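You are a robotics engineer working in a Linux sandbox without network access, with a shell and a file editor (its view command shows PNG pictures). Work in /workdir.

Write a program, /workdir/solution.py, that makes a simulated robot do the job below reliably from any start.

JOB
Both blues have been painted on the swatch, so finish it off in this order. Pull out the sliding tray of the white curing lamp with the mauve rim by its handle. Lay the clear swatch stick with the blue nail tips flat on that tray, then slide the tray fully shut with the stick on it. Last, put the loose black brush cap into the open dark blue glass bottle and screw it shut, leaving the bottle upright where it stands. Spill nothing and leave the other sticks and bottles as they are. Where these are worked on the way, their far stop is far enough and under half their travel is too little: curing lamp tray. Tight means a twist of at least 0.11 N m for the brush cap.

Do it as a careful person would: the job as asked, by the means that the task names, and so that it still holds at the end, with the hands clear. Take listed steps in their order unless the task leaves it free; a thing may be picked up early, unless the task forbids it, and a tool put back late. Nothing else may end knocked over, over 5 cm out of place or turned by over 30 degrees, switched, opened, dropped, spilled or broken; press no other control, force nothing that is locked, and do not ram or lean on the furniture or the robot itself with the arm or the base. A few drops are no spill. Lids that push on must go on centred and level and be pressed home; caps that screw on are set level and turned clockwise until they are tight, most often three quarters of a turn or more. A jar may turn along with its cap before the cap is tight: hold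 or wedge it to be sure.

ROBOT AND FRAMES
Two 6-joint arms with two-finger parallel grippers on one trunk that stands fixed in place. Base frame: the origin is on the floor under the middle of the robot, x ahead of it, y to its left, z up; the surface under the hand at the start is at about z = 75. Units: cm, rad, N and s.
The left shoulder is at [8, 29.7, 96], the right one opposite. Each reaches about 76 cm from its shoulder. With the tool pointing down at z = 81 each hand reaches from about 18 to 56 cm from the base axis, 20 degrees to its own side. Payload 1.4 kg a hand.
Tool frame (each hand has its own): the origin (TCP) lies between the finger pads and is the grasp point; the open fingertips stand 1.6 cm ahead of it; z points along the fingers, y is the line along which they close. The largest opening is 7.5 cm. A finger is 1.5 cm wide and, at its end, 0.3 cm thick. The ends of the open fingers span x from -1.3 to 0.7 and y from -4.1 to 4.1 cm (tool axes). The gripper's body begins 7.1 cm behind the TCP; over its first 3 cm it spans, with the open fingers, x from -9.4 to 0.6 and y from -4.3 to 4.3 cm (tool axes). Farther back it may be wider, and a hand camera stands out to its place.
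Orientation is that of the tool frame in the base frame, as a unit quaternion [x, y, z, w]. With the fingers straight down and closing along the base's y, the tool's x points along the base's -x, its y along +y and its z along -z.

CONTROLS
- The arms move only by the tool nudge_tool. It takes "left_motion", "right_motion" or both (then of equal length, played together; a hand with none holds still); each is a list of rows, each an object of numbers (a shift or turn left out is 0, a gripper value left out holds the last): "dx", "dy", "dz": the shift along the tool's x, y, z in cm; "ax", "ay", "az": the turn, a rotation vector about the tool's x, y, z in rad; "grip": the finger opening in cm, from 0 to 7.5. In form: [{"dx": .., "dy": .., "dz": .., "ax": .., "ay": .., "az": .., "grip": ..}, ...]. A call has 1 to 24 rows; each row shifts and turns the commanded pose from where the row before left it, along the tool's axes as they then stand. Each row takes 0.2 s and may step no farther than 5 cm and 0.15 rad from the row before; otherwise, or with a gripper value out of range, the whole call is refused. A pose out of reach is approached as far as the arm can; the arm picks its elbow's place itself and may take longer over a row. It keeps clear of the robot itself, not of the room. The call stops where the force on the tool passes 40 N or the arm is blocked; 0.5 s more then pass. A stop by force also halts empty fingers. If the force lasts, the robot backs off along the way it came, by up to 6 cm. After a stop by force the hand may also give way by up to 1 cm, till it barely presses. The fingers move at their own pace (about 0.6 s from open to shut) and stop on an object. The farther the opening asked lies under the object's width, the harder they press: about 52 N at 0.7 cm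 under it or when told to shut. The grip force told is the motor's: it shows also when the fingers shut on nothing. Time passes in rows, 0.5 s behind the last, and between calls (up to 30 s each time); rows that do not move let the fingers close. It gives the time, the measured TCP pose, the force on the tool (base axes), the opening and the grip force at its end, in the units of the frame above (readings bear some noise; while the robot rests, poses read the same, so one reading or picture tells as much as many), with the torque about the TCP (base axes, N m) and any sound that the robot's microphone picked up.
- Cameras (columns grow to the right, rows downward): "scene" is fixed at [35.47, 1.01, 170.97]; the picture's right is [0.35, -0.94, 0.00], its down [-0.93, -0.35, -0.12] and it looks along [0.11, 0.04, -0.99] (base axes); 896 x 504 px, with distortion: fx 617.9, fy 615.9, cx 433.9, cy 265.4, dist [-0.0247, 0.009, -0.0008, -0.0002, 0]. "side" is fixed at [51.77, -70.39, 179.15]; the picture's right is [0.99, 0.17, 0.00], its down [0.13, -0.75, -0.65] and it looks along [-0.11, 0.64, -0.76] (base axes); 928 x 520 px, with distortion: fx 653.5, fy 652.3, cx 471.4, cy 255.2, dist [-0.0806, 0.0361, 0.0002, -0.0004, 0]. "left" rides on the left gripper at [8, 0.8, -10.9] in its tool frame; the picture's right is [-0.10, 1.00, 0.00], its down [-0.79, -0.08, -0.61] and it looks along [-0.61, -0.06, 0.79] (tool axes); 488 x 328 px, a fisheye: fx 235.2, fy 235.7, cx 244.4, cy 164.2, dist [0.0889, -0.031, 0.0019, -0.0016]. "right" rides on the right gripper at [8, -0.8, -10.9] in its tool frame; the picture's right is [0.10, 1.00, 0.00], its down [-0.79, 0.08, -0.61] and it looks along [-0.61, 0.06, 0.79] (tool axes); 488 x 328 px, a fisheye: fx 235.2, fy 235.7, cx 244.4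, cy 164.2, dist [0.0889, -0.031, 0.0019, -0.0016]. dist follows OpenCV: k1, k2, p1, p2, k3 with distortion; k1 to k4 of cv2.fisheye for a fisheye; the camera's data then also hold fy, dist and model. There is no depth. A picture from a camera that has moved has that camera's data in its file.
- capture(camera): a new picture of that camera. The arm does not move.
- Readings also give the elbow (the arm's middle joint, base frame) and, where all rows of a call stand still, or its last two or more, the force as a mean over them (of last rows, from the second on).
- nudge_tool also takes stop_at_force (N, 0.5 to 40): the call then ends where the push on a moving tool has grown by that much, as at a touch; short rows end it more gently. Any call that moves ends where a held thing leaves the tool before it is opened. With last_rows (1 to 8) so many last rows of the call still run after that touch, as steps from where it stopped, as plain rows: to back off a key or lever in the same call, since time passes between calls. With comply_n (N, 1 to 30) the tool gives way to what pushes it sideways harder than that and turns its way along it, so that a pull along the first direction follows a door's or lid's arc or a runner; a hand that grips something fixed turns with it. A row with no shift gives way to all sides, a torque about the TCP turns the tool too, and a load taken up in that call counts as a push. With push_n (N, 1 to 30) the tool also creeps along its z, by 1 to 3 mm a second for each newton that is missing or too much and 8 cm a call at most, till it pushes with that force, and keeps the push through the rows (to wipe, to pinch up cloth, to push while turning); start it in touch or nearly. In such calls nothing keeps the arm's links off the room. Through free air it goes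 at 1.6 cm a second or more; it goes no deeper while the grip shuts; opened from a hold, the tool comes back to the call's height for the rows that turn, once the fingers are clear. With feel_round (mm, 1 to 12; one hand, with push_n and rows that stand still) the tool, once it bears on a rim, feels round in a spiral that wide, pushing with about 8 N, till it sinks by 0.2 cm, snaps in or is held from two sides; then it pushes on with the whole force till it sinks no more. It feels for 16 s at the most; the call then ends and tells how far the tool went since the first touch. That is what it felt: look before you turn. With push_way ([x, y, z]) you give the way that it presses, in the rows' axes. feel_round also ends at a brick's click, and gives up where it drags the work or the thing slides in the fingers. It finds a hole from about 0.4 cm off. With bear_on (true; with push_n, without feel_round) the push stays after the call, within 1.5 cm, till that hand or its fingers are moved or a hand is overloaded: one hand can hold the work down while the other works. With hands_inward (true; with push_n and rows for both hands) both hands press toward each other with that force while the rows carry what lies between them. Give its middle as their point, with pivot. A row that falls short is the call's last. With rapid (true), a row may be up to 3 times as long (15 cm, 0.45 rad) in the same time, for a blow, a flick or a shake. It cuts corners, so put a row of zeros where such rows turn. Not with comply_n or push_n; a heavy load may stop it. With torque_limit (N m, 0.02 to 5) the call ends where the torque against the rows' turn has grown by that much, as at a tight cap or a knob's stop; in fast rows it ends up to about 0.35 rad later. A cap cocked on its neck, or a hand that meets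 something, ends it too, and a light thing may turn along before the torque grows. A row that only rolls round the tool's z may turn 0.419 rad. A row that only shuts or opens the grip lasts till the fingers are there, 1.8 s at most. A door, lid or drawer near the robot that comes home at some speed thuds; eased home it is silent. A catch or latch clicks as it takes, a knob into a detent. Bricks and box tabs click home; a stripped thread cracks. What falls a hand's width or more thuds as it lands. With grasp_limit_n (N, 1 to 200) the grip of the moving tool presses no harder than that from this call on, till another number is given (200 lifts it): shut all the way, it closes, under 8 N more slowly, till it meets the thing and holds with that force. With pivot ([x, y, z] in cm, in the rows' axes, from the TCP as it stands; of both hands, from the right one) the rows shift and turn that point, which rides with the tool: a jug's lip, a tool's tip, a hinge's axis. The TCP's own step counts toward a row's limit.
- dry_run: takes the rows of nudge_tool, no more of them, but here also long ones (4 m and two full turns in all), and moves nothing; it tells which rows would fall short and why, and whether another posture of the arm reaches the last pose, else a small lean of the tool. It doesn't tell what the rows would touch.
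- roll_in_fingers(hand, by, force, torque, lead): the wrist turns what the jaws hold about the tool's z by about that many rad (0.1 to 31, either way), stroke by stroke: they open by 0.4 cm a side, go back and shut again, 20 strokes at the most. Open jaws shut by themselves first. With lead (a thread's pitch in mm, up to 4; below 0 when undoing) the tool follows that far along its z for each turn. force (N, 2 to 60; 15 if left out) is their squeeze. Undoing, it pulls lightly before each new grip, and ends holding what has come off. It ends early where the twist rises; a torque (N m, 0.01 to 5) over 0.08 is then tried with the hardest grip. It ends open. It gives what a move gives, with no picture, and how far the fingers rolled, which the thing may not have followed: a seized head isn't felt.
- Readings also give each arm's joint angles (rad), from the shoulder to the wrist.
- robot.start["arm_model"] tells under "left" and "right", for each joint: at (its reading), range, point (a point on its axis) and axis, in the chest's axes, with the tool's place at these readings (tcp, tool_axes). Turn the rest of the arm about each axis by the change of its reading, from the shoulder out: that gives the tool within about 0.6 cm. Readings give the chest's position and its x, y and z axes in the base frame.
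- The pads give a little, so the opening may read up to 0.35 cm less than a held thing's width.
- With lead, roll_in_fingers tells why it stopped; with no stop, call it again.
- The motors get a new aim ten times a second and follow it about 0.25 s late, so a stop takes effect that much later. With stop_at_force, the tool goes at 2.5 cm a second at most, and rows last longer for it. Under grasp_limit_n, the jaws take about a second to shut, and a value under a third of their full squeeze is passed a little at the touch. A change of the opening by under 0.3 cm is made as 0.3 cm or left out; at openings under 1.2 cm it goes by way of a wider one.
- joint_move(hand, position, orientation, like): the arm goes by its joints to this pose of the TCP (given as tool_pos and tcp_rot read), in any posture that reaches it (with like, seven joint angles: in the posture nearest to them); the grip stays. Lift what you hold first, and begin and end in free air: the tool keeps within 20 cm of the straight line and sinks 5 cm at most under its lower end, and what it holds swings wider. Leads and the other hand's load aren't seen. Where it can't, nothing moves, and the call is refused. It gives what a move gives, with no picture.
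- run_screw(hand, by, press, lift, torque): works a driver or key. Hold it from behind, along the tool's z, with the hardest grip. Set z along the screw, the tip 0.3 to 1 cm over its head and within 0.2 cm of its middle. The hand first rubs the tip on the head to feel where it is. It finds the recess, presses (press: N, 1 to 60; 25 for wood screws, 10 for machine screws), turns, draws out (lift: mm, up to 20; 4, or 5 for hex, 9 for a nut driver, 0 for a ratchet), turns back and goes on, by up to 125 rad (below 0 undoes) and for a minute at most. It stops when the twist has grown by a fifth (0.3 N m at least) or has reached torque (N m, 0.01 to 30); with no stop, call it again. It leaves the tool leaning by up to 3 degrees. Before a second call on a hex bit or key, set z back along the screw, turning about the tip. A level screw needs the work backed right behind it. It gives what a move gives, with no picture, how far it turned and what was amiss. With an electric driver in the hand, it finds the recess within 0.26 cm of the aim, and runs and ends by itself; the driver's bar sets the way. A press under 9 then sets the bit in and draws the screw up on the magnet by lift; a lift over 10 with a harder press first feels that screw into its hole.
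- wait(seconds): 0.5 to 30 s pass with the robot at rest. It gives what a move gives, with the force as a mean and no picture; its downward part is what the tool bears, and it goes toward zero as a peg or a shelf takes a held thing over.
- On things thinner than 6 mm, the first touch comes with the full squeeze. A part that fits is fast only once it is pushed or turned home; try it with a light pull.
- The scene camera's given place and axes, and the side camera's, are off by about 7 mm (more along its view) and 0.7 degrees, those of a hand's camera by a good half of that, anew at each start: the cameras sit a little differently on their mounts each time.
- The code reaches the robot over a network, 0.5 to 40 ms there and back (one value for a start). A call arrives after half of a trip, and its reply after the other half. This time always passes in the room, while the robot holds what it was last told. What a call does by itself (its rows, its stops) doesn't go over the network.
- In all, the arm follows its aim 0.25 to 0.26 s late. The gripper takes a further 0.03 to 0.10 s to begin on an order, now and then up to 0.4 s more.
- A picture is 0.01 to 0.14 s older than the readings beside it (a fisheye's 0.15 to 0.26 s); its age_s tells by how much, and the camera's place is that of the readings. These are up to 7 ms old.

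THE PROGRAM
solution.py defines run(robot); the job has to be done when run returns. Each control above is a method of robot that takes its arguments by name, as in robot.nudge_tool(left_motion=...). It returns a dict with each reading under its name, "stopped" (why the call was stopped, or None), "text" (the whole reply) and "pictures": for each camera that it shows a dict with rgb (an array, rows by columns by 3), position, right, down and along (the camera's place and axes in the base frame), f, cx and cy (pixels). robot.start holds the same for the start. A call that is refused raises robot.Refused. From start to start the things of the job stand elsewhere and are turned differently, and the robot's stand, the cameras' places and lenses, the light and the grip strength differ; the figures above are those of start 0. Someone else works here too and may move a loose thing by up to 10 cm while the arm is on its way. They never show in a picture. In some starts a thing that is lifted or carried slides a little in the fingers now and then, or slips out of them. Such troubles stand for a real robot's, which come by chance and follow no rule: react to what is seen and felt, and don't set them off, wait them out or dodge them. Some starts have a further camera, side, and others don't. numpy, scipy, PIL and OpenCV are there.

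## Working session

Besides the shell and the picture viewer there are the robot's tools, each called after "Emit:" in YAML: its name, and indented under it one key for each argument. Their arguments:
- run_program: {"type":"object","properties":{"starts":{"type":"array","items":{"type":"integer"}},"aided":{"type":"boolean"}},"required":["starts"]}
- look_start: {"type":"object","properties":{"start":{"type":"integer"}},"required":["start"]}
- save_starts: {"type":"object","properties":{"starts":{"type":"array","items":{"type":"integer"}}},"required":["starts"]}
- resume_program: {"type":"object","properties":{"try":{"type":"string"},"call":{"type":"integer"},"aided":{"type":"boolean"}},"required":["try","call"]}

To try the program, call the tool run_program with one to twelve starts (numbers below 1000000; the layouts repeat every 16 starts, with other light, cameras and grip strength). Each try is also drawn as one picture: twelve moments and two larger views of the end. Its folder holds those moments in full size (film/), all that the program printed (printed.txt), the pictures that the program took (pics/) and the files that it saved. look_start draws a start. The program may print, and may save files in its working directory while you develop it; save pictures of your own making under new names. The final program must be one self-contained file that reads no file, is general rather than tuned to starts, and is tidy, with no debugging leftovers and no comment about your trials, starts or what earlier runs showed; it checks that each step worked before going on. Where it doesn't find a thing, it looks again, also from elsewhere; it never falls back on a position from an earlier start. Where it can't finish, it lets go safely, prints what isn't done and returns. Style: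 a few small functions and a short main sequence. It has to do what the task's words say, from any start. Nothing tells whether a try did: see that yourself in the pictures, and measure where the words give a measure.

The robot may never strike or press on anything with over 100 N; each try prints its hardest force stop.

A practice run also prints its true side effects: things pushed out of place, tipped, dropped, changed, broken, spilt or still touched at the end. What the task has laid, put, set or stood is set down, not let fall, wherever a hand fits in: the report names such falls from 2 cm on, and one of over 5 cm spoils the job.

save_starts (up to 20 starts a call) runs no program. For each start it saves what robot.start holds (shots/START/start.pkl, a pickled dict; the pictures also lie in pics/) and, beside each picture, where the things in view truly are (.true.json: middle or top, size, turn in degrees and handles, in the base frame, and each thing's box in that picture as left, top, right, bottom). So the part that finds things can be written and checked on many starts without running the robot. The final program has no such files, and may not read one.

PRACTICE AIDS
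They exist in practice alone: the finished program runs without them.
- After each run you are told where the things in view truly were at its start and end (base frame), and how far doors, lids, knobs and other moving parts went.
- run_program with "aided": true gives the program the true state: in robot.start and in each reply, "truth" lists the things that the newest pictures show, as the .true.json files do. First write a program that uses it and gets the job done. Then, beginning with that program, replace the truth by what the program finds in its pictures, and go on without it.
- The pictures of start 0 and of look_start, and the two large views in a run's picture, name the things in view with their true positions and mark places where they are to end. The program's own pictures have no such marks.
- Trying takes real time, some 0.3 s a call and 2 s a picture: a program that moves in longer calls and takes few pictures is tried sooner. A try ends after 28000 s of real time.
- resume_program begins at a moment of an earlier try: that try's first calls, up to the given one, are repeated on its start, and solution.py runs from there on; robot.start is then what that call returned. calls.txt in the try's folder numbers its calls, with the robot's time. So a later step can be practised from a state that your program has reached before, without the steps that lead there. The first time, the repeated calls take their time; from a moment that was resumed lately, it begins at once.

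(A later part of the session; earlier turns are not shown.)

```bash
cd /workdir; cat dev/job2.py dev/calib.py; ls runs/050_start310 runs/050_start310/film runs/050_start320
```

```text
# ---------------------------------------------------------------- the cap

NECK = 5.2          # the height of the bottle's mouth
SQUEEZE = 20        # N of grip on the cap, at which the pads slip before the thread is strained
TIGHT = 0.17        # N m of twist, safely more than the 0.11 that the job asks
CAP_PITCH = 40      # how far the fingers lean toward the brush of the lying cap
IN_HAND = np.linalg.inv(tool_pose([-0.4, 0, -0.95], 0, CAP_PITCH, TIP))     # the held cap's middle, in the tool frame


def side_view(bench, neck, bearings):
    """Look at the brush over the bottle with the left hand, along the first bearing that shows both."""
    arm, other = bench.left, apply(bench.right.pose(), hull(2))
    for bearing, back, aside in product(bearings, (20, 22, 25), (-35, 0, 40)):
        pose = view(arm, neck, 16, back, bearing, 20, aside)
        away = shifted(raised(pose), [0, 11, 0])
        apart = np.linalg.norm(apply(pose, hull(7.5))[:, None] - other, axis=-1).min()
        if apart > 5 and bench.free(arm, [away, pose], hull(7.5)):
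            arm.travel(away)
            arm.move(pose)
            seen = brush_offset(arm.look(), neck)
            arm.move(away)
            if seen:
                note('side', bearing, back, aside, seen[1:])
                return seen
    raise Failed("the brush can't be seen over the bottle")


def find_brush(bench, neck, yaw):
    """Where the brush ends, and by how many degrees the cap leans toward `yaw`."""
    views = [side_view(bench, neck, bearings) for bearings in ((-120, -110, -100, -90, -80), (-40, -50, -30, -60))]
    sights, sideways, heights, leans = map(np.array, zip(*views))
    across = np.cross(UP, sights)
    offset = np.linalg.solve(across[:, :2], sideways)
    height = np.mean(heights + sights[:, :2] @ offset * sights[:, 2])
    share = across @ heading(yaw)
    return neck + [*offset, height], np.degrees(np.arctan(share @ leans / (share @ share)))


def peck(arm, pose):
    """Lower the cap from a pose, and again a little aside if its rim stops on the neck. True if it sank home."""
    arm.settle(pose)
    top = arm.pose()[2, 3]
    arm.lower(6)
    for way in (0, 180, 90, 270):
        if 3 < top - arm.pose()[2, 3] < 4.25:
            note('skirt', top - arm.pose()[2, 3])
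            arm.move(shifted(pose, 0.15 * heading(way) - 2.5 * UP))
            arm.lower(3.5)
    note('depth', top - arm.pose()[2, 3])
    return top - arm.pose()[2, 3] > 4.25


def insert_brush(bench, yaw):
    """Turn the held cap upright, line its brush up with the bottle's mouth, and lower it in."""
    arm, neck, pitch = bench.right, bench.bottle[:3] + NECK * UP, CAP_PITCH - 90
    brush = apply(IN_HAND, [CAP.ends[1], 0, 0])

    def over(height):
        return tool_pose(neck + height * UP, yaw, pitch, brush)

    arm.travel(over(3))
    for turns in range(12):
        arm.settle(over(0.6 if turns else 2))
        if not holds(arm, CAP):
            raise Failed("the cap slipped out of the fingers")
        end, lean = find_brush(bench, neck, yaw)
        miss = end - apply(arm.pose(), brush)
        note('miss', miss, 'offset', end - neck, 'lean', lean); tr('measured')
        brush, pitch = apply(np.linalg.inv(arm.pose()), end), pitch + lean * (abs(lean) > 3.5)
        if np.linalg.norm(miss[:2]) > 0.25 or abs(lean) > 3.5 or not turns:
            continue
        for aside in (0, 0.1, -0.1):
            if peck(arm, shifted(over(0.6), aside * heading(70 * turns - 70))) and holds(arm, CAP):
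                return
            arm.move(over(1))
    raise Failed("the brush doesn't get into the bottle")


def holding_pose(bench, yaw):
    """The right hand's pose round the bottle's body."""
    return tool_pose(bench.bottle[:3] + 2.9 * UP, yaw, -44, (-0.2, 0, 0.9))


def turning_pose(bench, yaw, back=0.0):
    """The left hand's pose round the cap on the bottle, or `back` from there."""
    return tool_pose(bench.bottle[:3] + 7.2 * UP, yaw, 60, (-0.2, 0, 0.3 + back))


def stroke(bench, yaw):
    """The yaws, running clockwise, at which the left hand can hold the cap across from the right hand at `yaw`."""
    return [turned for turned in range(yaw + 36, yaw - 37, -6)
            if bench.free(bench.left, [turning_pose(bench, turned, back) for back in (5, 0)], hull(3.6))]


def working_yaw(bench):
    """The right hand's yaw at the bottle that leaves the left hand the longest stroke."""
    palm = hull(5.2)[hull(5.2)[:, 2] < -3]
    yaws = [yaw for yaw in (-75, -90, -60, -105, -45, -120, -30)
            if bench.free(bench.right, [shifted(holding_pose(bench, yaw), up * UP) for up in (12, 0)], palm)]
    best = max(yaws, key=lambda yaw: min(len(stroke(bench, yaw)), 10), default=None)
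    if best is None or len(stroke(bench, best)) < 5:
        raise Failed("the hands can't both get at the bottle")
    return best


def cap_plan(bench, place):
    """How to take the cap by its middle from behind, so that it can be turned upright."""
    from_behind = CAP._replace(grips=(0,), flips=(0,))
    return next(((grasp,) for grasp in grasps(bench, bench.right, from_behind, place, (CAP_PITCH,), (0,))), None)


def shift_cap(bench):
    """Move the cap to a spot with room to take it from behind."""
    goals = [bench.by_lamp(x, y, 0, yaw)
             for yaw, y, x in product((0, 25, -25, 50, -50), (-24, -30, -18, -36, -12), (-17, -14))]
    roomy = (goal for goal in goals if np.hypot(*(goal - bench.bottle)[:2]) > 8
             and all(cap_plan(bench, goal + [x, y, 0, 0]) for x in (-1, 1) for y in (-1, 1)))
    if not make_room(bench, bench.right, CAP, list(islice(roomy, 10))):
        raise Failed("the hand can't get at the cap")


def seat_cap(bench):
    """Take the lying cap from behind and set it on the bottle. The right hand stays there, open."""
    arm = bench.right
    bench.bottle = bench.find(BOTTLE)
    for _ in range(4):
        if poses := approach(bench, arm, CAP, lambda place: cap_plan(bench, place)):
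            break
        shift_cap(bench)
    else:
        raise Failed("the cap can't be taken the right way round")
    bench.yaw = working_yaw(bench)
    try:
        if not take(arm, CAP, poses[0]):
            raise Failed("the fingers missed the cap")
        arm.grip(0, 30)
        arm.bear(0)
        insert_brush(bench, bench.yaw)
    except Failed:
        if holds(arm, CAP):
            arm.travel(shifted(poses[0], 3 * UP))
        let_go(arm, CAP)
        raise
    note('bottle moved', apply(arm.pose(), IN_HAND[:3, 3])[:2] - bench.bottle[:2]); tr('inserted', True)
    bench.bottle[:2] = apply(arm.pose(), IN_HAND[:3, 3])[:2]
    arm.grip(5.2)


@contextmanager
def holding_bottle(bench):
    """Hold the bottle by its sides with the right hand."""
    arm, pose = bench.right, holding_pose(bench, bench.yaw)
    if np.linalg.norm(gap(arm.pose(), pose)[0]) > 7:
        arm.travel(shifted(pose, 7 * UP))
    try:
        arm.glide(pose, 0.7)
        if abs(arm.grip(0, 30) - 3.15) > 0.35:
            raise Failed("the bottle can't be held")
        note('hold', arm.read('opening')); tr('held', True)
        yield
    finally:
        arm.back_off(5.2, 5)
        arm.park()


def sweep(bench, yaws, limit=np.inf):
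    """Turn the left hand through yaws until the twist between the hands stays over `limit`. Gives the twists."""
    twists = []
    for yaw in yaws[1:]:
        if not bench.left.move(turning_pose(bench, yaw)):
            raise Failed("the hand met something beside the cap")
        twists.append((bench.left.read("wrist_torque")[2] - bench.right.read("wrist_torque")[2]) / 2)
        if len(twists) > 2 and np.mean(twists[-3:]) > limit:
            break
    note('wound', np.array(twists)); tr('turned', True)
    return twists


def tighten(bench, yaws):
    """Turn the cap until two strokes running meet a firm twist. The pads slip on it before it is overtightened."""
    arm, idle = bench.left, np.mean(sweep(bench, yaws))
    squeeze, firm = SQUEEZE, 0
    for _ in range(1100 // (yaws[0] - yaws[-1]) + 3):
        arm.move(turning_pose(bench, yaws[0]))
        note('before', gap(arm.true_pose(arm.aim), arm.pose())[0])
        arm.grip(0, squeeze)
        note('grip', arm.read('opening'), gap(arm.true_pose(arm.aim), arm.pose())[0])
        if not holds(arm, CAP):
            raise Failed("the fingers missed the cap on the bottle")
        arm.bear(2)
        twist = np.mean(sweep(bench, yaws, idle + TIGHT)[-3:]) - idle
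        firm = firm + 1 if twist > TIGHT else 0
        if firm == 2:
            return
        if TIGHT / 2 < twist < TIGHT:
            squeeze += 3
        arm.bear(0)
        arm.grip(3.6)
    raise Failed("the cap doesn't get tight")


def screw_cap(bench):
    """Screw the cap tight with the left hand while the right hand holds the bottle."""
    arm, yaws = bench.left, stroke(bench, bench.yaw)
    note('yaws', bench.yaw, yaws)
    with holding_bottle(bench):
        arm.grip(3.6)
        arm.travel(turning_pose(bench, yaws[0], 5))
        try:
            arm.glide(turning_pose(bench, yaws[0]), 0.8)
            tighten(bench, yaws)
        finally:
            arm.back_off(3.6, 5)
            arm.park()


# ---------------------------------------------------------------- calibration

# The poses from which each hand looks over the middle of the table, and over its ends: x, y, z, yaw and pitch.
SURVEY = {"right": [(34, -10, 89, -25, -30), (50, -5, 93, 15, 22), (39, -16, 93, 90, 10),
                    (35, -7, 91, 22, 32), (35, -21, 89, -80, 10), (36, -4, 90, -72, -40)],
          "left": [(34, 14, 92, 90, -42), (38, 10, 90, 35, 34), (55, 14, 93, -14, 20),
                   (33, -5, 90, 14, 0), (36, 14, 93, -65, 35), (34, 15, 90, -60, -15)]}
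ENDS = {"right": [(36, -30, 95, -90, 0), (33, -33, 94, 0, -15)], "left": [(36, 30, 95, 90, 0), (33, 33, 94, 0, -15)]}
FINGERTIP = np.array([0.4, 0.2, 1.6])      # the corner that a hand camera sees, its y counted from the pad


def texture(rgb, blur):
    lab = cv2.cvtColor(np.float32(rgb) / 255, cv2.COLOR_RGB2Lab)
    return cv2.GaussianBlur(lab, (0, 0), blur) - cv2.GaussianBlur(lab, (0, 0), 4 * blur)


def peak(scores):
    """The best place in a map of match scores, from its middle, with a matrix that weighs a miss. Or None."""
    _, best, _, (u, v) = cv2.minMaxLoc(scores)
    if best < 0.6 or min(u, v) == 0 or max(u, v) == len(scores) - 1:
        return None
    near = scores[v - 1:v + 2, u - 1:u + 2].astype(float)
    mixed = (near[0, 2] + near[2, 0] - near[0, 0] - near[2, 2]) / 4
    curve = np.array([[2 * best - near[1, 0] - near[1, 2], mixed], [mixed, 2 * best - near[0, 1] - near[2, 1]]])
    sharp, ways = np.linalg.eigh(curve)
    if sharp[0] <= 1e-6:
        return None
    offset = np.linalg.solve(curve, [near[1, 2] - near[1, 0], near[2, 1] - near[0, 1]]) / 2
    sharp[sharp < 0.15 * sharp[1]] = 0
    return np.array([u, v]) - len(scores) // 2 + np.clip(offset, -1, 1), (ways * np.sqrt(sharp / (1.03 - best))).T


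def tie_points(picture, other, half, search, blur):
    """Patches of the table top that a hand's picture shares with another picture."""
    height, width = picture.clear.shape
    pixels = np.dstack(np.meshgrid(np.arange(width), np.arange(height))).astype(float)
    table = picture.hit(picture.rays(pixels), TABLE)
    usable = (other.sample(other.clear, table) * picture.clear > 0.99) & (table[..., 0] > 20)
    usable &= np.linalg.norm(table - picture.pose[:3, 3], axis=-1) < 55
    expected, reach = texture(other.sample(other.rgb, table), blur), half + search
    seen = cv2.copyMakeBorder(texture(picture.rgb, blur), *[reach] * 4, cv2.BORDER_CONSTANT)
    ties = []
    for v in range(half, height - half, half + 2):
        for u in range(half, width - half, half + 2):
            patch = np.s_[v - half:v + half + 1, u - half:u + half + 1]
            if usable[patch].all() and expected[patch].std() > 0.25:
                window = seen[v:v + 2 * reach + 1, u:u + 2 * reach + 1]
                if found := peak(cv2.matchTemplate(window, expected[patch], cv2.TM_CCOEFF_NORMED)):
                    ties.append((table[v, u], pixels[v, u] + found[0], found[1] * 2 * blur))
    if len(ties) < 8:
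        return None
    points, found, weights = map(np.array, zip(*ties))
    return picture, other, (points - other.pose[:3, 3]) @ other.pose[:3, :3], found, weights


def find_fingers(arm, pictures):
    """Mask the open fingers in a hand's pictures; give their tips in the tool frame and in the pictures."""
    light = np.percentile([picture.rgb.mean(2) for picture in pictures], 60, axis=0).astype(np.float32)
    tips = FINGERTIP * [[1, -1, 1], [1, 1, 1]] + np.outer([-0.5, 0.5], [0, arm.read("opening"), 0])
    pixels = []
    for u, v in pictures[0].project(apply(pictures[0].pose @ np.linalg.inv(arm.camera), tips)).astype(int):
        window = cv2.resize(light[v - 25:v + 25, u - 25:u + 25], None, fx=4, fy=4, interpolation=cv2.INTER_CUBIC)
        limit = (np.median(window[:40]) + np.percentile(window, 4)) / 2
        _, parts, stats, _ = cv2.connectedComponentsWithStats(np.uint8(window < limit))
        rows, columns = np.nonzero(parts == 1 + stats[1:, 4].argmax())
        pixels.append(np.array([columns[rows < rows.min() + 8].mean(), rows.min()]) / 4 + [u - 25.4, v - 25.4])
    arm.clear[:] = cv2.erode(np.float32(light > 0.55 * np.median(light[:120])), np.ones((7, 7)))
    return tips, np.array(pixels)


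def calibrate(arms, scene, shots):
    """Find the arms' joint offsets and all cameras' places from how their pictures fit together on the table top.

    Gives the share of the hands' pictures that agree with the result.
    """
    own = [[shot for shot in shots if shot.arm is arm] for arm in arms]
    fingers = [find_fingers(arm, pictures) for arm, pictures in zip(arms, own)]
    in_turn = [pair for pictures in own for pair in zip(pictures, pictures[-1:] + pictures)]
    pairs = [(shot, scene) for shot in shots] + in_turn + list(zip(*own))
    spread = np.r_[Arm.SPREAD, Arm.SPREAD, 0.7, 0.7, 1.2, [0.012] * 3]

    def misses(errors, ties):
        *own_errors, mount = np.split(errors * spread, [15, 30])
        for arm, values in zip(arms, own_errors):
            arm.assume(values)
        scene.pose = scene.told @ frame(mount[:3], turn(mount[3:]))
        for shot in shots:
            shot.pose = shot.arm.true_pose(shot.angles, shot.way) @ shot.arm.camera
        return [np.einsum("nij,nj->ni", weights, picture.project(other.hit(rays, TABLE)) - found)
                for picture, other, rays, found, weights in ties]

    def cost(errors, ties, scale):
        miss = np.vstack(misses(errors, ties))
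        size = np.linalg.norm(miss, axis=1, keepdims=True) / scale + 1e-9
        tips = [pictures[0].project(apply(pictures[0].pose @ np.linalg.inv(arm.camera), points)) - pixels
                for arm, pictures, (points, pixels) in zip(arms, own, fingers)]
        return np.r_[(0.3 * miss * np.sqrt(np.log1p(size ** 2)) / size).ravel(), 2 * np.ravel(tips), errors]

    errors = np.zeros(36)
    for half, search, blur, scales in ((20, 32, 2.0, (20, 6)), (14, 12, 1.5, (3,)), (10, 4, 1.2, (1,))):
        ties = [tie for pair in pairs if (tie := tie_points(*pair, half, search, blur))]
        if not ties:
            return 0.0
        for scale in scales:
            errors = least_squares(cost, errors, args=(ties, scale), max_nfev=12, ftol=1e-4).x
    note('calib', errors[:15], errors[15:30], errors[30:])
    agreeing = [(np.linalg.norm(miss, axis=1) < 1.5).sum() for miss in misses(errors, ties)]
    return np.mean([sum(count for count, tie in zip(agreeing, ties) if shot in tie[:2]) > 40 for shot in shots])
runs/050_start310:
calls.txt
film
film.png
pics
printed.txt
solution.py

runs/050_start310/film:
00_0s.png
01_34s.png
02_60s.png
03_119s.png
04_154s.png
05_207s.png
06_255s.png
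07_339s.png
08_380s.png
09_526s.png
10_618s.png
11_698s.png

runs/050_start320:
calls.txt
film
film.png
pics
printed.txt
solution.py
```

View /workdir/runs/050_start310/film.png

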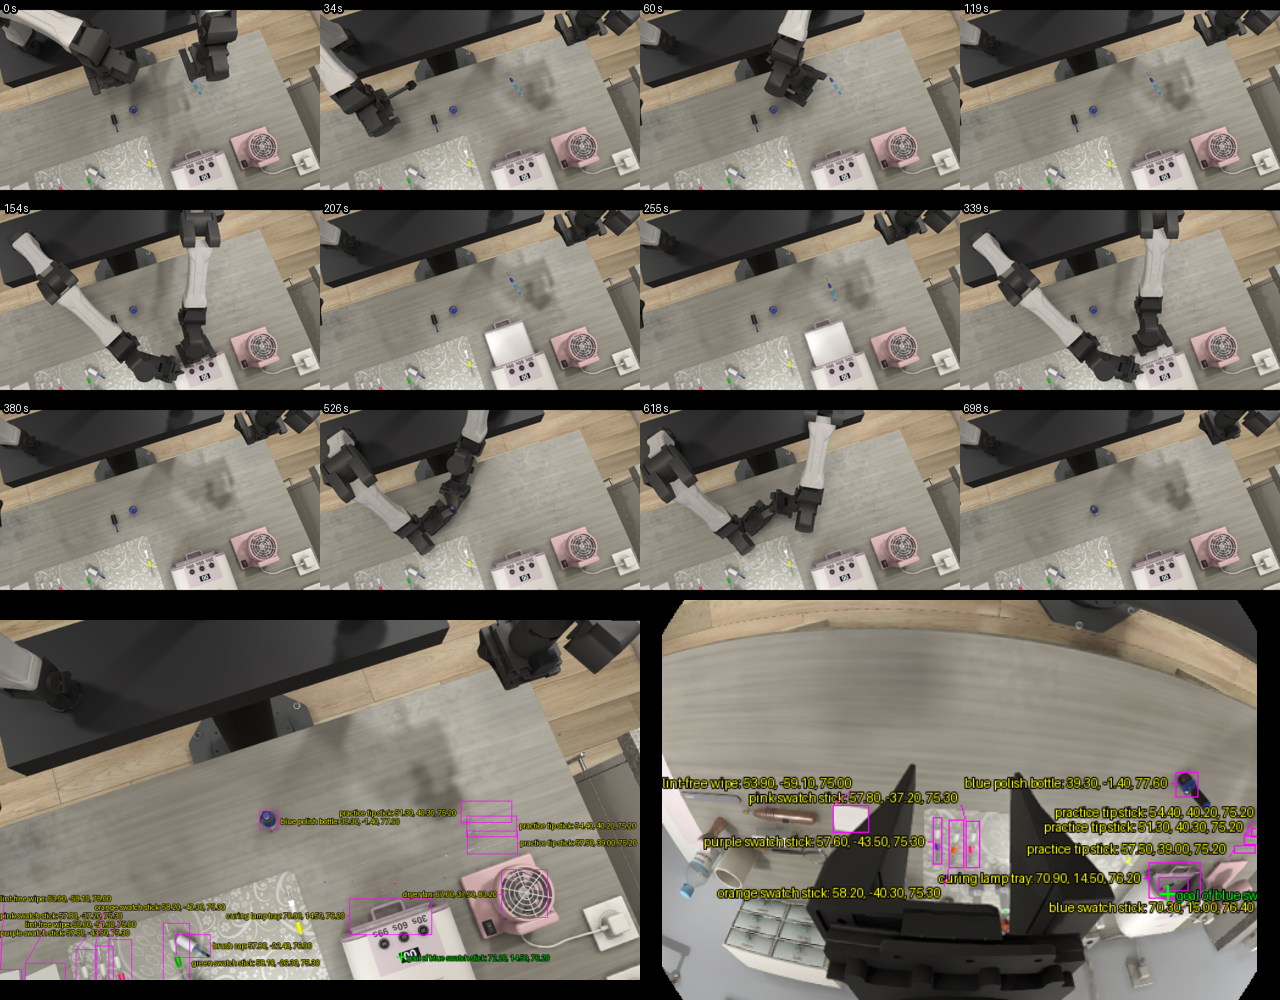

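View /workdir/runs/050_start320/film.png

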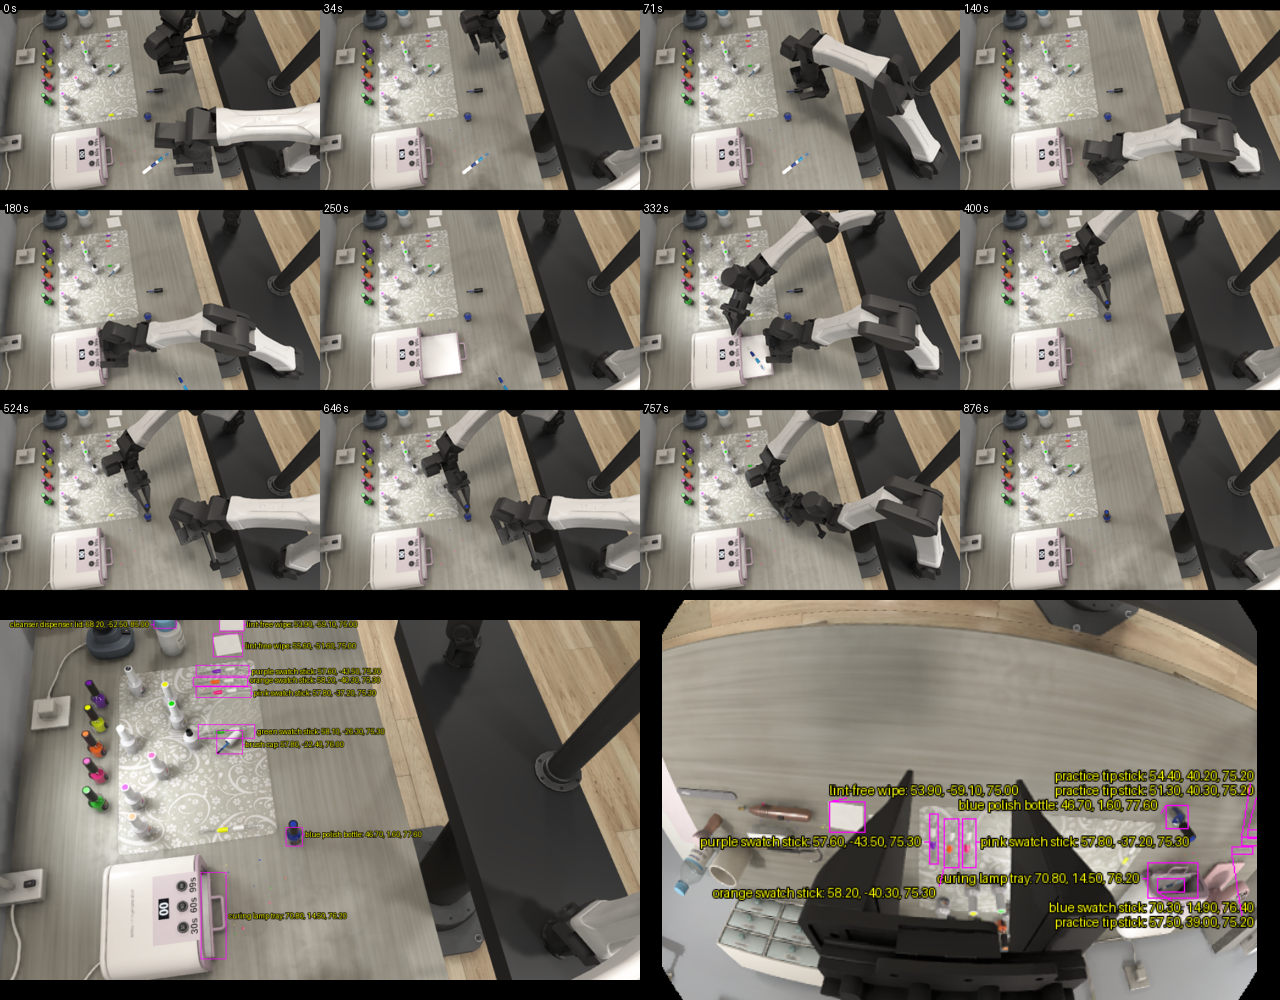

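```bash
cd /workdir; cat dev/hand.py dev/layouts.py; echo ------; cat dev/face3.py; echo -----; cat dev/twide.py; echo ----; cat dev/facedata.py; echo ----; cat dev/e20.py; cat b.sh; ls -la /tmp/face_a.pkl
```

```text
import sys; sys.path.insert(0,'/workdir')
from dev.layouts import *
from itertools import product
m=module('core','calib','see','bench','job1'); b,_,_=bench(m,2)
print(np.degrees(b.left.low),np.degrees(b.left.high))
def offer(P,side,along,back,pitch,yaw=0): return m.frame(P,m.turn([0,0,np.radians(yaw)])@m.turn([-side*np.pi/2,0,0]))@m.tool_pose([along,0,back],0,pitch,m.TIP)
res=[]
for x,z,pitch in product((32,36,40,44,48),(87,92),(0,10,20,35,45)):
    o=[]
    for arm,side,along in((b.left,1,0),(b.right,-1,3.8)):
        q=arm.posture(offer([x,0,z],side,along,0,pitch))
        o.append('None' if q is None else '%s m%.0f'%(np.degrees(q).round(),np.degrees(min((q-arm.low).min(),(arm.high-q).min()))))
    print(x,z,pitch,*o)
import sys,time; sys.path.insert(0,'/workdir')
from dev.off import *
from showlog import load
LAY=[(61.8,14.5,45.8,19.4,-151,46.3,1.4),(61.8,4.5,30.8,6.5,-102,32,-10.4),(61.8,9.5,32.1,6.1,-165,43.3,-6.2),(61.8,14.5,35.1,25.3,-42,39.4,-16.6),(61.8,9.5,34,10.5,149,31.8,-7.5),(61.8,4.5,28.2,13.2,93,31.5,-14.3),(61.8,14.5,35.9,24.7,13,39.3,-1.8),(61.8,9.5,38.2,20.4,-88,36.6,-9.5),(56.8,9.5,25.8,4,-41,32.8,-10.2),(56.8,9.5,23.9,11.5,34,35.9,-10.5),(61.8,4.5,47,8.5,-5,38.9,-9.5),(56.8,4.5,38.9,11,16,30.9,-24.7),(61.8,9.5,46.4,11.6,104,35.9,-4.1),(61.8,9.5,44.6,18.4,121,37.5,-18.3),(61.8,9.5,27.3,14.4,125,40.8,-3.5),(56.8,9.5,39.5,5.4,152,42.4,-20.7)]
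start=load('014_start0')[0][2]
def bench(mod,k):
    b=mod.Bench(Fake(start)); hx,hy,sx,sy,syaw,bx,by=LAY[k]
    b.lamp=np.array([hx-.3,hy,75,0]); b.bottle=np.array([bx,by,75,0])
    return b,np.array([sx,sy,75,syaw]),np.array([hx-21.75,hy-24.7,75,0])
def yp(T): return '%.0f/%.0f'%(np.degrees(np.arctan2(-T[0,1],T[1,1])),np.degrees(np.arctan2(-T[2,0],-T[2,2])))
------
import pickle,numpy as np
np.set_printoptions(precision=2,suppress=True,linewidth=170)
rows=pickle.load(open('/tmp/face_rows0.pkl','rb'))+pickle.load(open('/tmp/face_rows1.pkl','rb'))
for cam in('scene','left'):
  for down in(False,True):
    for bed in (False,True):
      R=[r[3] for r in rows if r[:3]==(cam,down,bed) and (down or r[3][''][0]>.6)]
      if not R: continue
      print(cam,'down' if down else 'up','bed' if bed else 'table',len(R))
      for k in [k for k in R[0] if not k.startswith('f')]:
        d=np.array([r[k][1]-(0 if down else r[''][1]) for r in R]); d[:,3]=(d[:,3]+180)%360-180
        print('   %1s'%k,np.percentile([r[k][0] for r in R],[0,3,20,50,100]),'dxy',np.percentile(np.hypot(d[:,0],d[:,1]),[50,97,100]),'dyaw',np.percentile(abs(d[:,3]),[50,97,100]),'false %.2f'%max([r.get('f'+k,0) for r in R]))
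-----
import sys,time,glob,json; sys.path.insert(0,'/workdir')
from dev.off import *
from showlog import load
from itertools import product
mod=module('core','calib','see','bench')
runs=sorted(r.split('/')[-1] for p in ('041','042','045','036') for r in glob.glob(f'/workdir/runs/{p}_*'))
for run in runs[int(sys.argv[1])::2]:
    log=load(run); caps=[r for n,k,r in log if n=='capture' and 'scene' in r['pictures']]
    r=caps[0]; p=mod.Picture(r['pictures']['scene']); out=[]; t0=time.time()
    for th,name in((mod.STICK,'blue swatch stick'),(mod.CAP,'brush cap'),(mod.BOTTLE,'blue polish bottle')):
        T=[t for t in r['truth'] if t['name']==name and t['centre'][0]<52]
        fits=[mod.locate(p,th.shape,[x,y,75,0],17,th.swing) for x,y in product((33,60),(0,32,-32))]
        near=lambda f:T and np.hypot(*(f[1][:2]-T[0]['centre'][:2]))<4
        good=max([f[0] for f in fits if near(f)],default=0); bad=max([f for f in fits if not near(f)],key=lambda f:f[0])
        out.append('%.2f|%.2f%s'%(good,bad[0],bad[1][:2].round() if bad[0]>th.least-.1 else ''))
    print(run,*out,'%.0fs'%(time.time()-t0),flush=True)
----
import sys,glob,pickle; sys.path.insert(0,'/workdir')
from dev.off import *
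from showlog import load
mod=module('core','calib','see','bench')
runs=sorted(r.split('/')[-1] for p in sys.argv[2:] for r in glob.glob(f'/workdir/runs/{p}*'))
out=[]
for run in runs:
    try: log=load(run)
    except Exception as e: print(run,e); continue
    last=None; n=0
    for i,(nm,k,r) in enumerate(log):
        if nm!='capture': continue
        T=[t for t in r.get('truth',[]) if t['name']=='blue swatch stick']
        if not T: continue
        t=T[0]; cam=k['camera']; key=(cam,tuple(t['centre']),tuple(np.round(r['pictures'][cam]['position'])))
        if key==last or (cam!='scene' and i<50): continue
        last=key
        p=mod.Picture(r['pictures'][cam])
        if 'pose' in r.get('kept',{}): p.pose=r['kept']['pose']
        uv=p.project(np.array(t['centre'])); h,w=p.rgb.shape[:2]
        if not(5<uv[0]<w-5 and 5<uv[1]<h-5) or t['centre'][0]>61.5: continue
        if cam!='scene' and np.linalg.norm(p.pose[:3,3]-t['centre'])>36: continue
        out.append((run,i,cam,t,r['pictures'][cam],p.pose)); n+=1
    print(run,n,end='; ',flush=True)
pickle.dump(out,open(sys.argv[1],'wb')); print(len(out))
----


def st(bench, tag):
    bench.overview(); t = truth('blue swatch stick'); T = truth('curing lamp tray')
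    x, y, z = bench.from_lamp(np.array(t['centre']))
    note('STICK', tag, np.round([x + bench.pulled, y, z], 1), t['centre'], 'yaw', t['yaw'], 'tilt', t['tilt'], 'lamp', bench.lamp - bench.home)


def run(robot):
    bench = Bench(robot); bench.survey(); arm = bench.left
    rng = np.random.default_rng(int(robot.start['left_tool_pos'][0] * 100))
    pics = bench.tour(ENDS)
    for thing in (STICK, CAP, BOTTLE):
        note('ENDS', thing.name, [(round(s, 2), p[:2].round()) for s, p in sorted((locate(q, thing.shape, [x, y, TABLE, 0], 17, thing.swing) for q in pics for x in (33, 60) for y in (0, 32, -32)), key=lambda f: -f[0])[:5]])
    for n in range(5):
        try:
            bench.loaded = False
            for _ in range(4):
                open_tray(bench)
                if poses := approach(bench, arm, STICK, lambda place: stick_plan(bench, place)): break
                shift_stick(bench)
            a, b = lifted(STICK, *poses)
            if take(arm, STICK, poses[0]):
                arm.bear(0); arm.move(a, 1.2)
                if n < 4:
                    want = rng.uniform(-4.5, 1.5)
                    path = line(a, b, 0.3); mid = np.linalg.inv(poses[0]) @ stand(bench.find.__self__.seen)
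                    i = np.argmin([abs(bench.from_lamp((p @ mid)[:3, 3])[0] + bench.pulled - want) for p in path])
                    arm.move(shifted(path[i], np.r_[0, rng.normal() * 2, 0]), 1.2)
                    arm.grip(2.8)
                else:
                    arm.move(tool_pose([rng.uniform(28, 38), 41, 76.5], -70, 35, TIP), 1.2)
            let_go(arm, STICK)
            st(bench, 'dropped')
            bench.loaded = on_tray(bench)
            for k in range(2):
                try:
                    lay_stick(bench); break
                except Failed as e: note('FAILED', e)
            st(bench, 'end')
            goals = [np.array([rng.uniform(30, 38), rng.uniform(4, 22), TABLE, yaw]) for yaw in rng.uniform(-100, -40, 14)]
            goals += [g + [0, 0, 0, 180] for g in goals]
            if n < 4: make_room(bench, arm, STICK, goals)
        except Failed as e: note('FAILED outer', e)


_lying = Bench.lying
def lying(self, thing):
    self.seen = _lying(self, thing); return self.seen
Bench.lying = lying
#!/bin/bash
cd /workdir; cat $(for p in "$@"; do echo dev/$p.py; done) dev/debug.py > solution.py; python3 -m py_compile solution.py
-rw-r--r-- 1 agent agent 614479046 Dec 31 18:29 /tmp/face_a.pkl
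```

```bash
cd /workdir; cat dev/debug.py; cat s.sh n.sh final.py; for s in 310 320; do echo == $s; tail -25 runs/050_start$s/calls.txt | cut -c1-220; done
```

```text
# ---- development only
import pickle as _pickle, time as _time, traceback as _tb
np.set_printoptions(precision=2, suppress=True, linewidth=170)
class _Spy:
    def __init__(s, robot):
        s._r = robot; s.start = robot.start; s.Refused = robot.Refused; s.log = [('start', {}, robot.start)]; s.out = open('notes.txt', 'w')
    def __getattr__(s, name):
        def call(**k):
            r = getattr(s._r, name)(**k); s.log.append((name, k, r))
            if r.get('stopped'): note('STOP', name, r['stopped'])
            for key in r:
                if key not in _KNOWN and not key.startswith(("left","right","stop")): note('KEY', key, r[key])
            return r
        return call
_spy = None
_KNOWN = ("kept","taken","stopped","text","chest axes","pictures","truth","chest position","time","arm_model")
def note(*a):
    if _spy: print(len(_spy.log) - 1, *a, file=_spy.out, flush=True)
def keep(name, value):
    if _spy: _spy.log[-1][2].setdefault('kept', {})[name] = value
def truth(name, k=0):
    for n, _, r in _spy.log[::-1]:
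        T = sorted([t for t in r.get('truth', []) if t['name'] == name], key=lambda t: t.get('centre', [0])[0])
        if T and (name != 'brush cap' or T[0]['centre'][0] < 52): return T[k]
def lampstate(b,t):
    if 'truth' not in _spy.start: return
    r=b.robot.capture(camera='scene')
    if 'truth' in r:
        try: T=truth('curing lamp tray'); note('   LAMP',t,T['now'],T['handles'],T['axis'])
        except Exception: note('   LAMP unseen')
def tr(tag,look=False):
    if 'truth' not in _spy.start: return
    if look: _spy.capture(camera='scene' if look == 'scene' else 'right')
    c,b=truth('brush cap'),truth('blue polish bottle')
    if c and b: note('TRUE',tag,'cap',c['centre'],c['foot_top_z'][1],c['tilt'],c['yaw'],'bottle',b['centre'],b['tilt'],b['yaw']); keep('true',(c,b))
_run = run
_look = Arm.look
def _kept_look(self):
    p = _look(self); keep('pose', p.pose); keep('tool', self.pose()); keep('state', (self.angles(), self.way, None)); return p
Arm.look = _kept_look
def run(robot):
    global _spy
    _spy = _Spy(robot)
    try: _run(_spy)
    except Exception: _tb.print_exc()
    finally: _pickle.dump(_spy.log, open('log.pkl', 'wb'))
#!/bin/bash
# s.sh RUNPREFIX : one short summary for each start
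cd /workdir
for d in runs/$1_start*; do python3 - $d <<'P'
import sys,re,numpy as np
d=sys.argv[1]; L=[re.sub(r' +',' ',l.replace('np.float64','').strip()) for l in open(d+'/notes.txt')]
num=lambda l:[float(x) for x in re.findall(r'-?\d+\.?\d*(?:e-?\d+)?',l)]
out=[];F=[];hold=False
for l in L:
    w=l.split(' ',1)
    if len(w)<2: continue
    t=w[1]
    if t.startswith('hold ['): hold=True;F=[]
    elif t.startswith('held ['): hold=False; out.append('F%.1f/%.1f'%(np.median([f[0] for f in F]),np.median([f[2] for f in F])) if F else 'F-')
    elif t.startswith('glide') and hold: F.append(num(t)[3:6])
    elif t.startswith('LAMP all'): n=num(t); out.append('tray %.1f lamp %.1f'%(n[0],n[0]+n[1]))
    elif t.startswith('pulled'): out.append('p%.2f'%num(t)[0])
    elif t.startswith('STEP'): out.append('|'+w[0])
    elif t.startswith('took'): out.append('took%.2f'%num(t)[0])
    elif t.startswith('STOP'): out.append('STOP'+w[0]+':'+('left tool' if 'left the tool' in t else t[16:70]))
    elif t.startswith('FAILED'): out.append(w[0]+t)
    elif t.startswith('depth'): out.append('d%.1f'%num(t)[0])
    elif t.startswith('miss'): out.append('m')
    elif t.startswith('on bed'): out.append('bed%.2f'%num(t)[0])
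    elif t.startswith('wound'): out.append('%.2f'%np.mean(num(t)[-3:]))
    elif t.startswith('KEY heard'): out.append(w[0]+t[9:])
    elif t.startswith('short'): out.append('short'+w[0])
    elif t.startswith('TRUE end'): out.append(t[5:])
print(d[5:],'L%d'%(int(d.split('start')[1].split('_')[0])%16),' '.join(out))
P
done
#!/bin/bash
# n.sh RUN [extra grep -v pattern]
grep -v "calib\|glide\|None)\| find \| brush (\|^ ${2:+\\|$2}" runs/$1/notes.txt | sed 's/np.float64//g; s/\([0-9]\.[0-9][0-9][0-9]\)[0-9]*/\1/g; s/  */ /g' | cut -c1-190
"""Builds the finished solution.py from the parts in dev/, without the development calls."""
import ast, re, sys
src = "".join(open(f"/workdir/dev/{p}.py").read() for p in "core calib see bench job1 job2 main".split())
lines = src.split("\n")
cuts = [n for n in ast.walk(ast.parse(src)) if isinstance(n, ast.Expr) and isinstance(n.value, ast.Call)
        and isinstance(n.value.func, ast.Name) and n.value.func.id in ("note", "keep", "tr", "lampstate")]
for n in sorted(cuts, key=lambda n: (-n.lineno, -n.col_offset)):
    assert n.lineno == n.end_lineno
    l = lines[n.lineno - 1]
    l = l[:n.col_offset].rstrip().rstrip(";") + l[n.end_col_offset:]
    lines[n.lineno - 1] = l if l.strip() else None
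out = "\n".join(l for l in lines if l is not None)
compile(out, "solution.py", "exec")
open(sys.argv[1] if len(sys.argv) > 1 else "/workdir/solution.py", "w").write(out)
print(len(out.split("\n")), "lines; longest", max(map(len, out.split("\n"))))
== 310
545 665.0 s nudge_tool
546 667.3 s nudge_tool
547 669.1 s nudge_tool
548 669.8 s nudge_tool
549 670.5 s nudge_tool
550 671.2 s nudge_tool
551 672.0 s nudge_tool
552 673.3 s nudge_tool
553 674.2 s nudge_tool
554 675.1 s nudge_tool
555 676.5 s nudge_tool
556 681.9 s nudge_tool
557 682.6 s nudge_tool
558 683.4 s nudge_tool
559 684.7 s nudge_tool
560 685.6 s nudge_tool
561 686.7 s nudge_tool
562 687.9 s nudge_tool
563 693.2 s nudge_tool
564 694.7 s nudge_tool
565 695.4 s nudge_tool
566 696.2 s nudge_tool
567 696.9 s nudge_tool
568 697.6 s nudge_tool
569 698.4 s nudge_tool
== 320
649 841.5 s nudge_tool
650 842.4 s nudge_tool
651 844.1 s nudge_tool
652 846.1 s nudge_tool
653 846.8 s nudge_tool
654 847.7 s nudge_tool
655 848.4 s nudge_tool
656 849.3 s nudge_tool
657 850.6 s nudge_tool
658 851.5 s nudge_tool
659 852.6 s nudge_tool
660 854.0 s nudge_tool
661 859.3 s nudge_tool
662 860.0 s nudge_tool
663 861.4 s nudge_tool
664 862.3 s nudge_tool
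665 863.8 s nudge_tool
666 865.0 s nudge_tool
667 870.3 s nudge_tool
668 872.0 s nudge_tool
669 872.8 s nudge_tool
670 873.5 s nudge_tool
671 874.2 s nudge_tool
672 875.0 s nudge_tool
673 875.7 s nudge_tool
```

```bash
cd /workdir; cat dev/face2.py; python3 dev/face3.py; cat dev/off.py | head -40
```

```text
import sys,pickle,json,glob; sys.path.insert(0,'/workdir')
from dev.off import *
import cv2
from itertools import product
mod=module('core','calib','see','bench'); ramp=mod.ramp
def logs(p):
    table = np.dstack([*np.meshgrid(np.arange(24, 56, 0.5), np.arange(-25, 35, 0.5)), np.full((120, 64), 75.)])
    seen = p.sample(p.rgb, table)[p.sample(p.clear, table) > 0.99]
    grey = np.median(seen if len(seen) > 50 else p.rgb.reshape(-1, 3), axis=0)
    return np.moveaxis(np.log((cv2.GaussianBlur(np.float32(p.rgb), (0, 0), 0.6) + 6) / np.float32(grey + 6)),-1,0)
def variants(p):
    red,green,blue=logs(p); br=blue-red; C=mod.colours(p)
    greenish=ramp((green - red) / np.maximum(br, 0.1), 0.35, 0.55)
    top=cv2.morphologyEx(br,cv2.MORPH_TOPHAT,np.ones((25,25)))
    bg=cv2.medianBlur(np.uint8(np.clip(br*100+100,0,255)),41)/np.float32(100)-1+0.005
    t=br-bg; mx=cv2.dilate(t,np.ones((5,5)))
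    V={'A':ramp(t,.08,.22),'B':ramp(t/np.maximum(mx,.25),.3,.65),'C':ramp(br/np.maximum(cv2.dilate(br,np.ones((5,5))),.3),.4,.7),'D':ramp(br,.5,.75)}
    for k,v in V.items(): C['navy'+k]=np.float32(v*(1-greenish)); C['cyan'+k]=np.float32(v*greenish)
    return C
D=[d for f in sys.argv[2:] for d in pickle.load(open(f,'rb'))]; rows=[]
part=int(sys.argv[1])
for n,(run,i,cam,t,data,pose) in enumerate(D):
    if n%2!=part or 20<t['tilt']<160: continue
    p=mod.Picture(data); p.pose=pose; p.colours=variants(p)
    pl=np.r_[t['centre'][:2],t['centre'][2]-.2,0]; R={}
    for k in ('','A','B','C','D'):
        shape=[(c+k,v) for c,v in mod.STICK_SHAPE]
        s,q=mod.locate(p,shape,pl,8); R[k]=(s,q-np.r_[pl[:3],t['yaw']])
        if k in('A','B','C') and cam=='scene' and n%6<2:
            fits=[mod.locate(p,shape,[x,y,75,0],17) for x,y in product((33,60),(0,32,-32))]
            R['f'+k]=max([f[0] for f in fits if np.hypot(*(f[1]-pl)[:2])>5],default=0)
    rows.append((cam,t['tilt']>90,t['centre'][2]>76,R,run,i))
pickle.dump(rows,open(f'/tmp/face_rows{part}.pkl','wb'))
scene up table 272
     [0.75 0.84 0.86 0.87 0.89] dxy [0. 0. 0.] dyaw [0. 0. 0.] false 0.00
   A [0.74 0.77 0.79 0.8  0.85] dxy [0.04 0.06 0.13] dyaw [0.5 2.  3. ] false 0.51
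   B [0.74 0.79 0.83 0.85 0.86] dxy [0.04 0.06 0.06] dyaw [0.25 1.   1.5 ] false 0.41
   C [0.69 0.73 0.78 0.81 0.84] dxy [0.04 0.09 0.09] dyaw [0.5 1.  1.5] false 0.22
   D [0.61 0.73 0.8  0.83 0.88] dxy [0.04 0.06 0.09] dyaw [0.25 1.   1.5 ] false 0.00
scene up bed 24
     [0.8  0.8  0.85 0.87 0.89] dxy [0. 0. 0.] dyaw [0. 0. 0.] false 0.00
   A [0.77 0.78 0.81 0.87 0.9 ] dxy [0.04 0.06 0.06] dyaw [0.5 1.5 1.5] false 0.25
   B [0.74 0.74 0.81 0.82 0.87] dxy [0.   0.06 0.06] dyaw [0.   1.15 1.5 ] false 0.18
   C [0.7  0.7  0.78 0.8  0.86] dxy [0.   0.06 0.06] dyaw [0.  1.5 1.5] false 0.17
   D [0.76 0.76 0.8  0.82 0.87] dxy [0.   0.04 0.05] dyaw [0.   1.15 1.5 ] false 0.00
scene down table 12
     [0.21 0.21 0.22 0.44 0.45] dxy [0.69 0.79 0.79] dyaw [0.25 1.   1.  ] false 0.00
   A [0.82 0.82 0.83 0.85 0.86] dxy [0.69 0.77 0.77] dyaw [1.  2.5 2.5] false 0.19
   B [0.82 0.82 0.83 0.84 0.85] dxy [0.7  0.76 0.76] dyaw [0.  1.5 1.5] false 0.17
   C [0.81 0.81 0.81 0.82 0.83] dxy [0.7  0.76 0.76] dyaw [0. 1. 1.] false 0.13
   D [0. 0. 0. 0. 0.] dxy [ 2.93  8.55 11.31] dyaw [151. 171. 171.] false 0.00
scene down bed 4
     [0.64 0.65 0.66 0.67 0.67] dxy [0.29 0.29 0.29] dyaw [1.   1.91 2.  ] false 0.00
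   A [0.82 0.82 0.82 0.82 0.82] dxy [0.29 0.29 0.29] dyaw [1.   1.46 1.5 ] false 0.22
   B [0.78 0.78 0.78 0.78 0.78] dxy [0.33 0.33 0.33] dyaw [1.   1.91 2.  ] false 0.17
   C [0.76 0.76 0.77 0.77 0.77] dxy [0.29 0.33 0.33] dyaw [1.   1.91 2.  ] false 0.16
   D [0.13 0.13 0.13 0.14 0.15] dxy [0.25 0.25 0.25] dyaw [3. 3. 3.] false 0.00
left up table 133
     [0.61 0.84 0.86 0.87 0.89] dxy [0. 0. 0.] dyaw [0. 0. 0.] false 0.00
   A [0.64 0.8  0.82 0.84 0.87] dxy [0.04 0.06 0.06] dyaw [0.5 1.5 2. ] false 0.00
   B [0.52 0.75 0.78 0.82 0.86] dxy [0.04 0.06 0.09] dyaw [0.5 1.  1.5] false 0.00
   C [0.48 0.71 0.75 0.78 0.84] dxy [0.04 0.06 0.09] dyaw [0.5  1.02 1.5 ] false 0.00
   D [0.55 0.77 0.81 0.85 0.88] dxy [0.   0.06 0.09] dyaw [0.  1.  1.5] false 0.00
left up bed 135
     [0.6  0.68 0.81 0.84 0.9 ] dxy [0. 0. 0.] dyaw [0. 0. 0.] false 0.00
   A [0.64 0.69 0.86 0.87 0.9 ] dxy [0.04 0.06 4.05] dyaw [  0.5   1.5 179.5] false 0.00
   B [0.54 0.61 0.68 0.76 0.88] dxy [0.04 0.06 0.1 ] dyaw [0.5 2.  2.5] false 0.00
   C [0.52 0.56 0.64 0.73 0.86] dxy [0.04 0.09 0.18] dyaw [0.5 2.5 3.5] false 0.00
   D [0.56 0.61 0.7  0.78 0.88] dxy [0.04 0.08 0.09] dyaw [0.5  2.49 2.5 ] false 0.00
left down table 30
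     [0.02 0.02 0.22 0.25 0.52] dxy [0.25 4.85 5.85] dyaw [  1. 179. 179.] false 0.00
   A [0.09 0.09 0.71 0.75 0.86] dxy [0.17 5.85 5.85] dyaw [  1.5 180.  180. ] false 0.00
   B [0.07 0.07 0.67 0.73 0.84] dxy [0.14 5.85 5.85] dyaw [  1.  179.5 179.5] false 0.00
   C [0.06 0.06 0.61 0.66 0.82] dxy [0.17 5.85 5.85] dyaw [  1.  179.5 179.5] false 0.00
   D [0.   0.   0.   0.   0.03] dxy [ 4.12 11.31 11.31] dyaw [111. 179. 179.] false 0.00
left down bed 3
     [0.58 0.58 0.59 0.62 0.68] dxy [0.55 0.66 0.67] dyaw [ 8.5  10.38 10.5 ] false 0.00
   A [0.81 0.81 0.82 0.83 0.85] dxy [0.54 0.63 0.64] dyaw [ 6.5 11.2 11.5] false 0.00
   B [0.78 0.79 0.8  0.83 0.84] dxy [0.51 0.62 0.63] dyaw [ 6.5  10.26 10.5 ] false 0.00
   C [0.78 0.78 0.8  0.82 0.84] dxy [0.48 0.58 0.59] dyaw [ 6.5  10.26 10.5 ] false 0.00
   D [0.05 0.05 0.06 0.08 0.09] dxy [0.5  3.61 3.81] dyaw [  8.   166.86 177.  ] false 0.00
import sys,pickle,types,glob; sys.path.insert(0,'/workdir')
import numpy as np
np.set_printoptions(precision=2,suppress=True,linewidth=170)
def module(*parts):
    m=types.ModuleType('sol'); m.__dict__['note']=lambda *a:None; m.__dict__['keep']=lambda *a:None
    for p in parts: exec(compile(open(f'/workdir/dev/{p}.py').read(),f'/workdir/dev/{p}.py','exec'),m.__dict__)
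    return m
class Fake:
    def __init__(s,start): s.start=start
```

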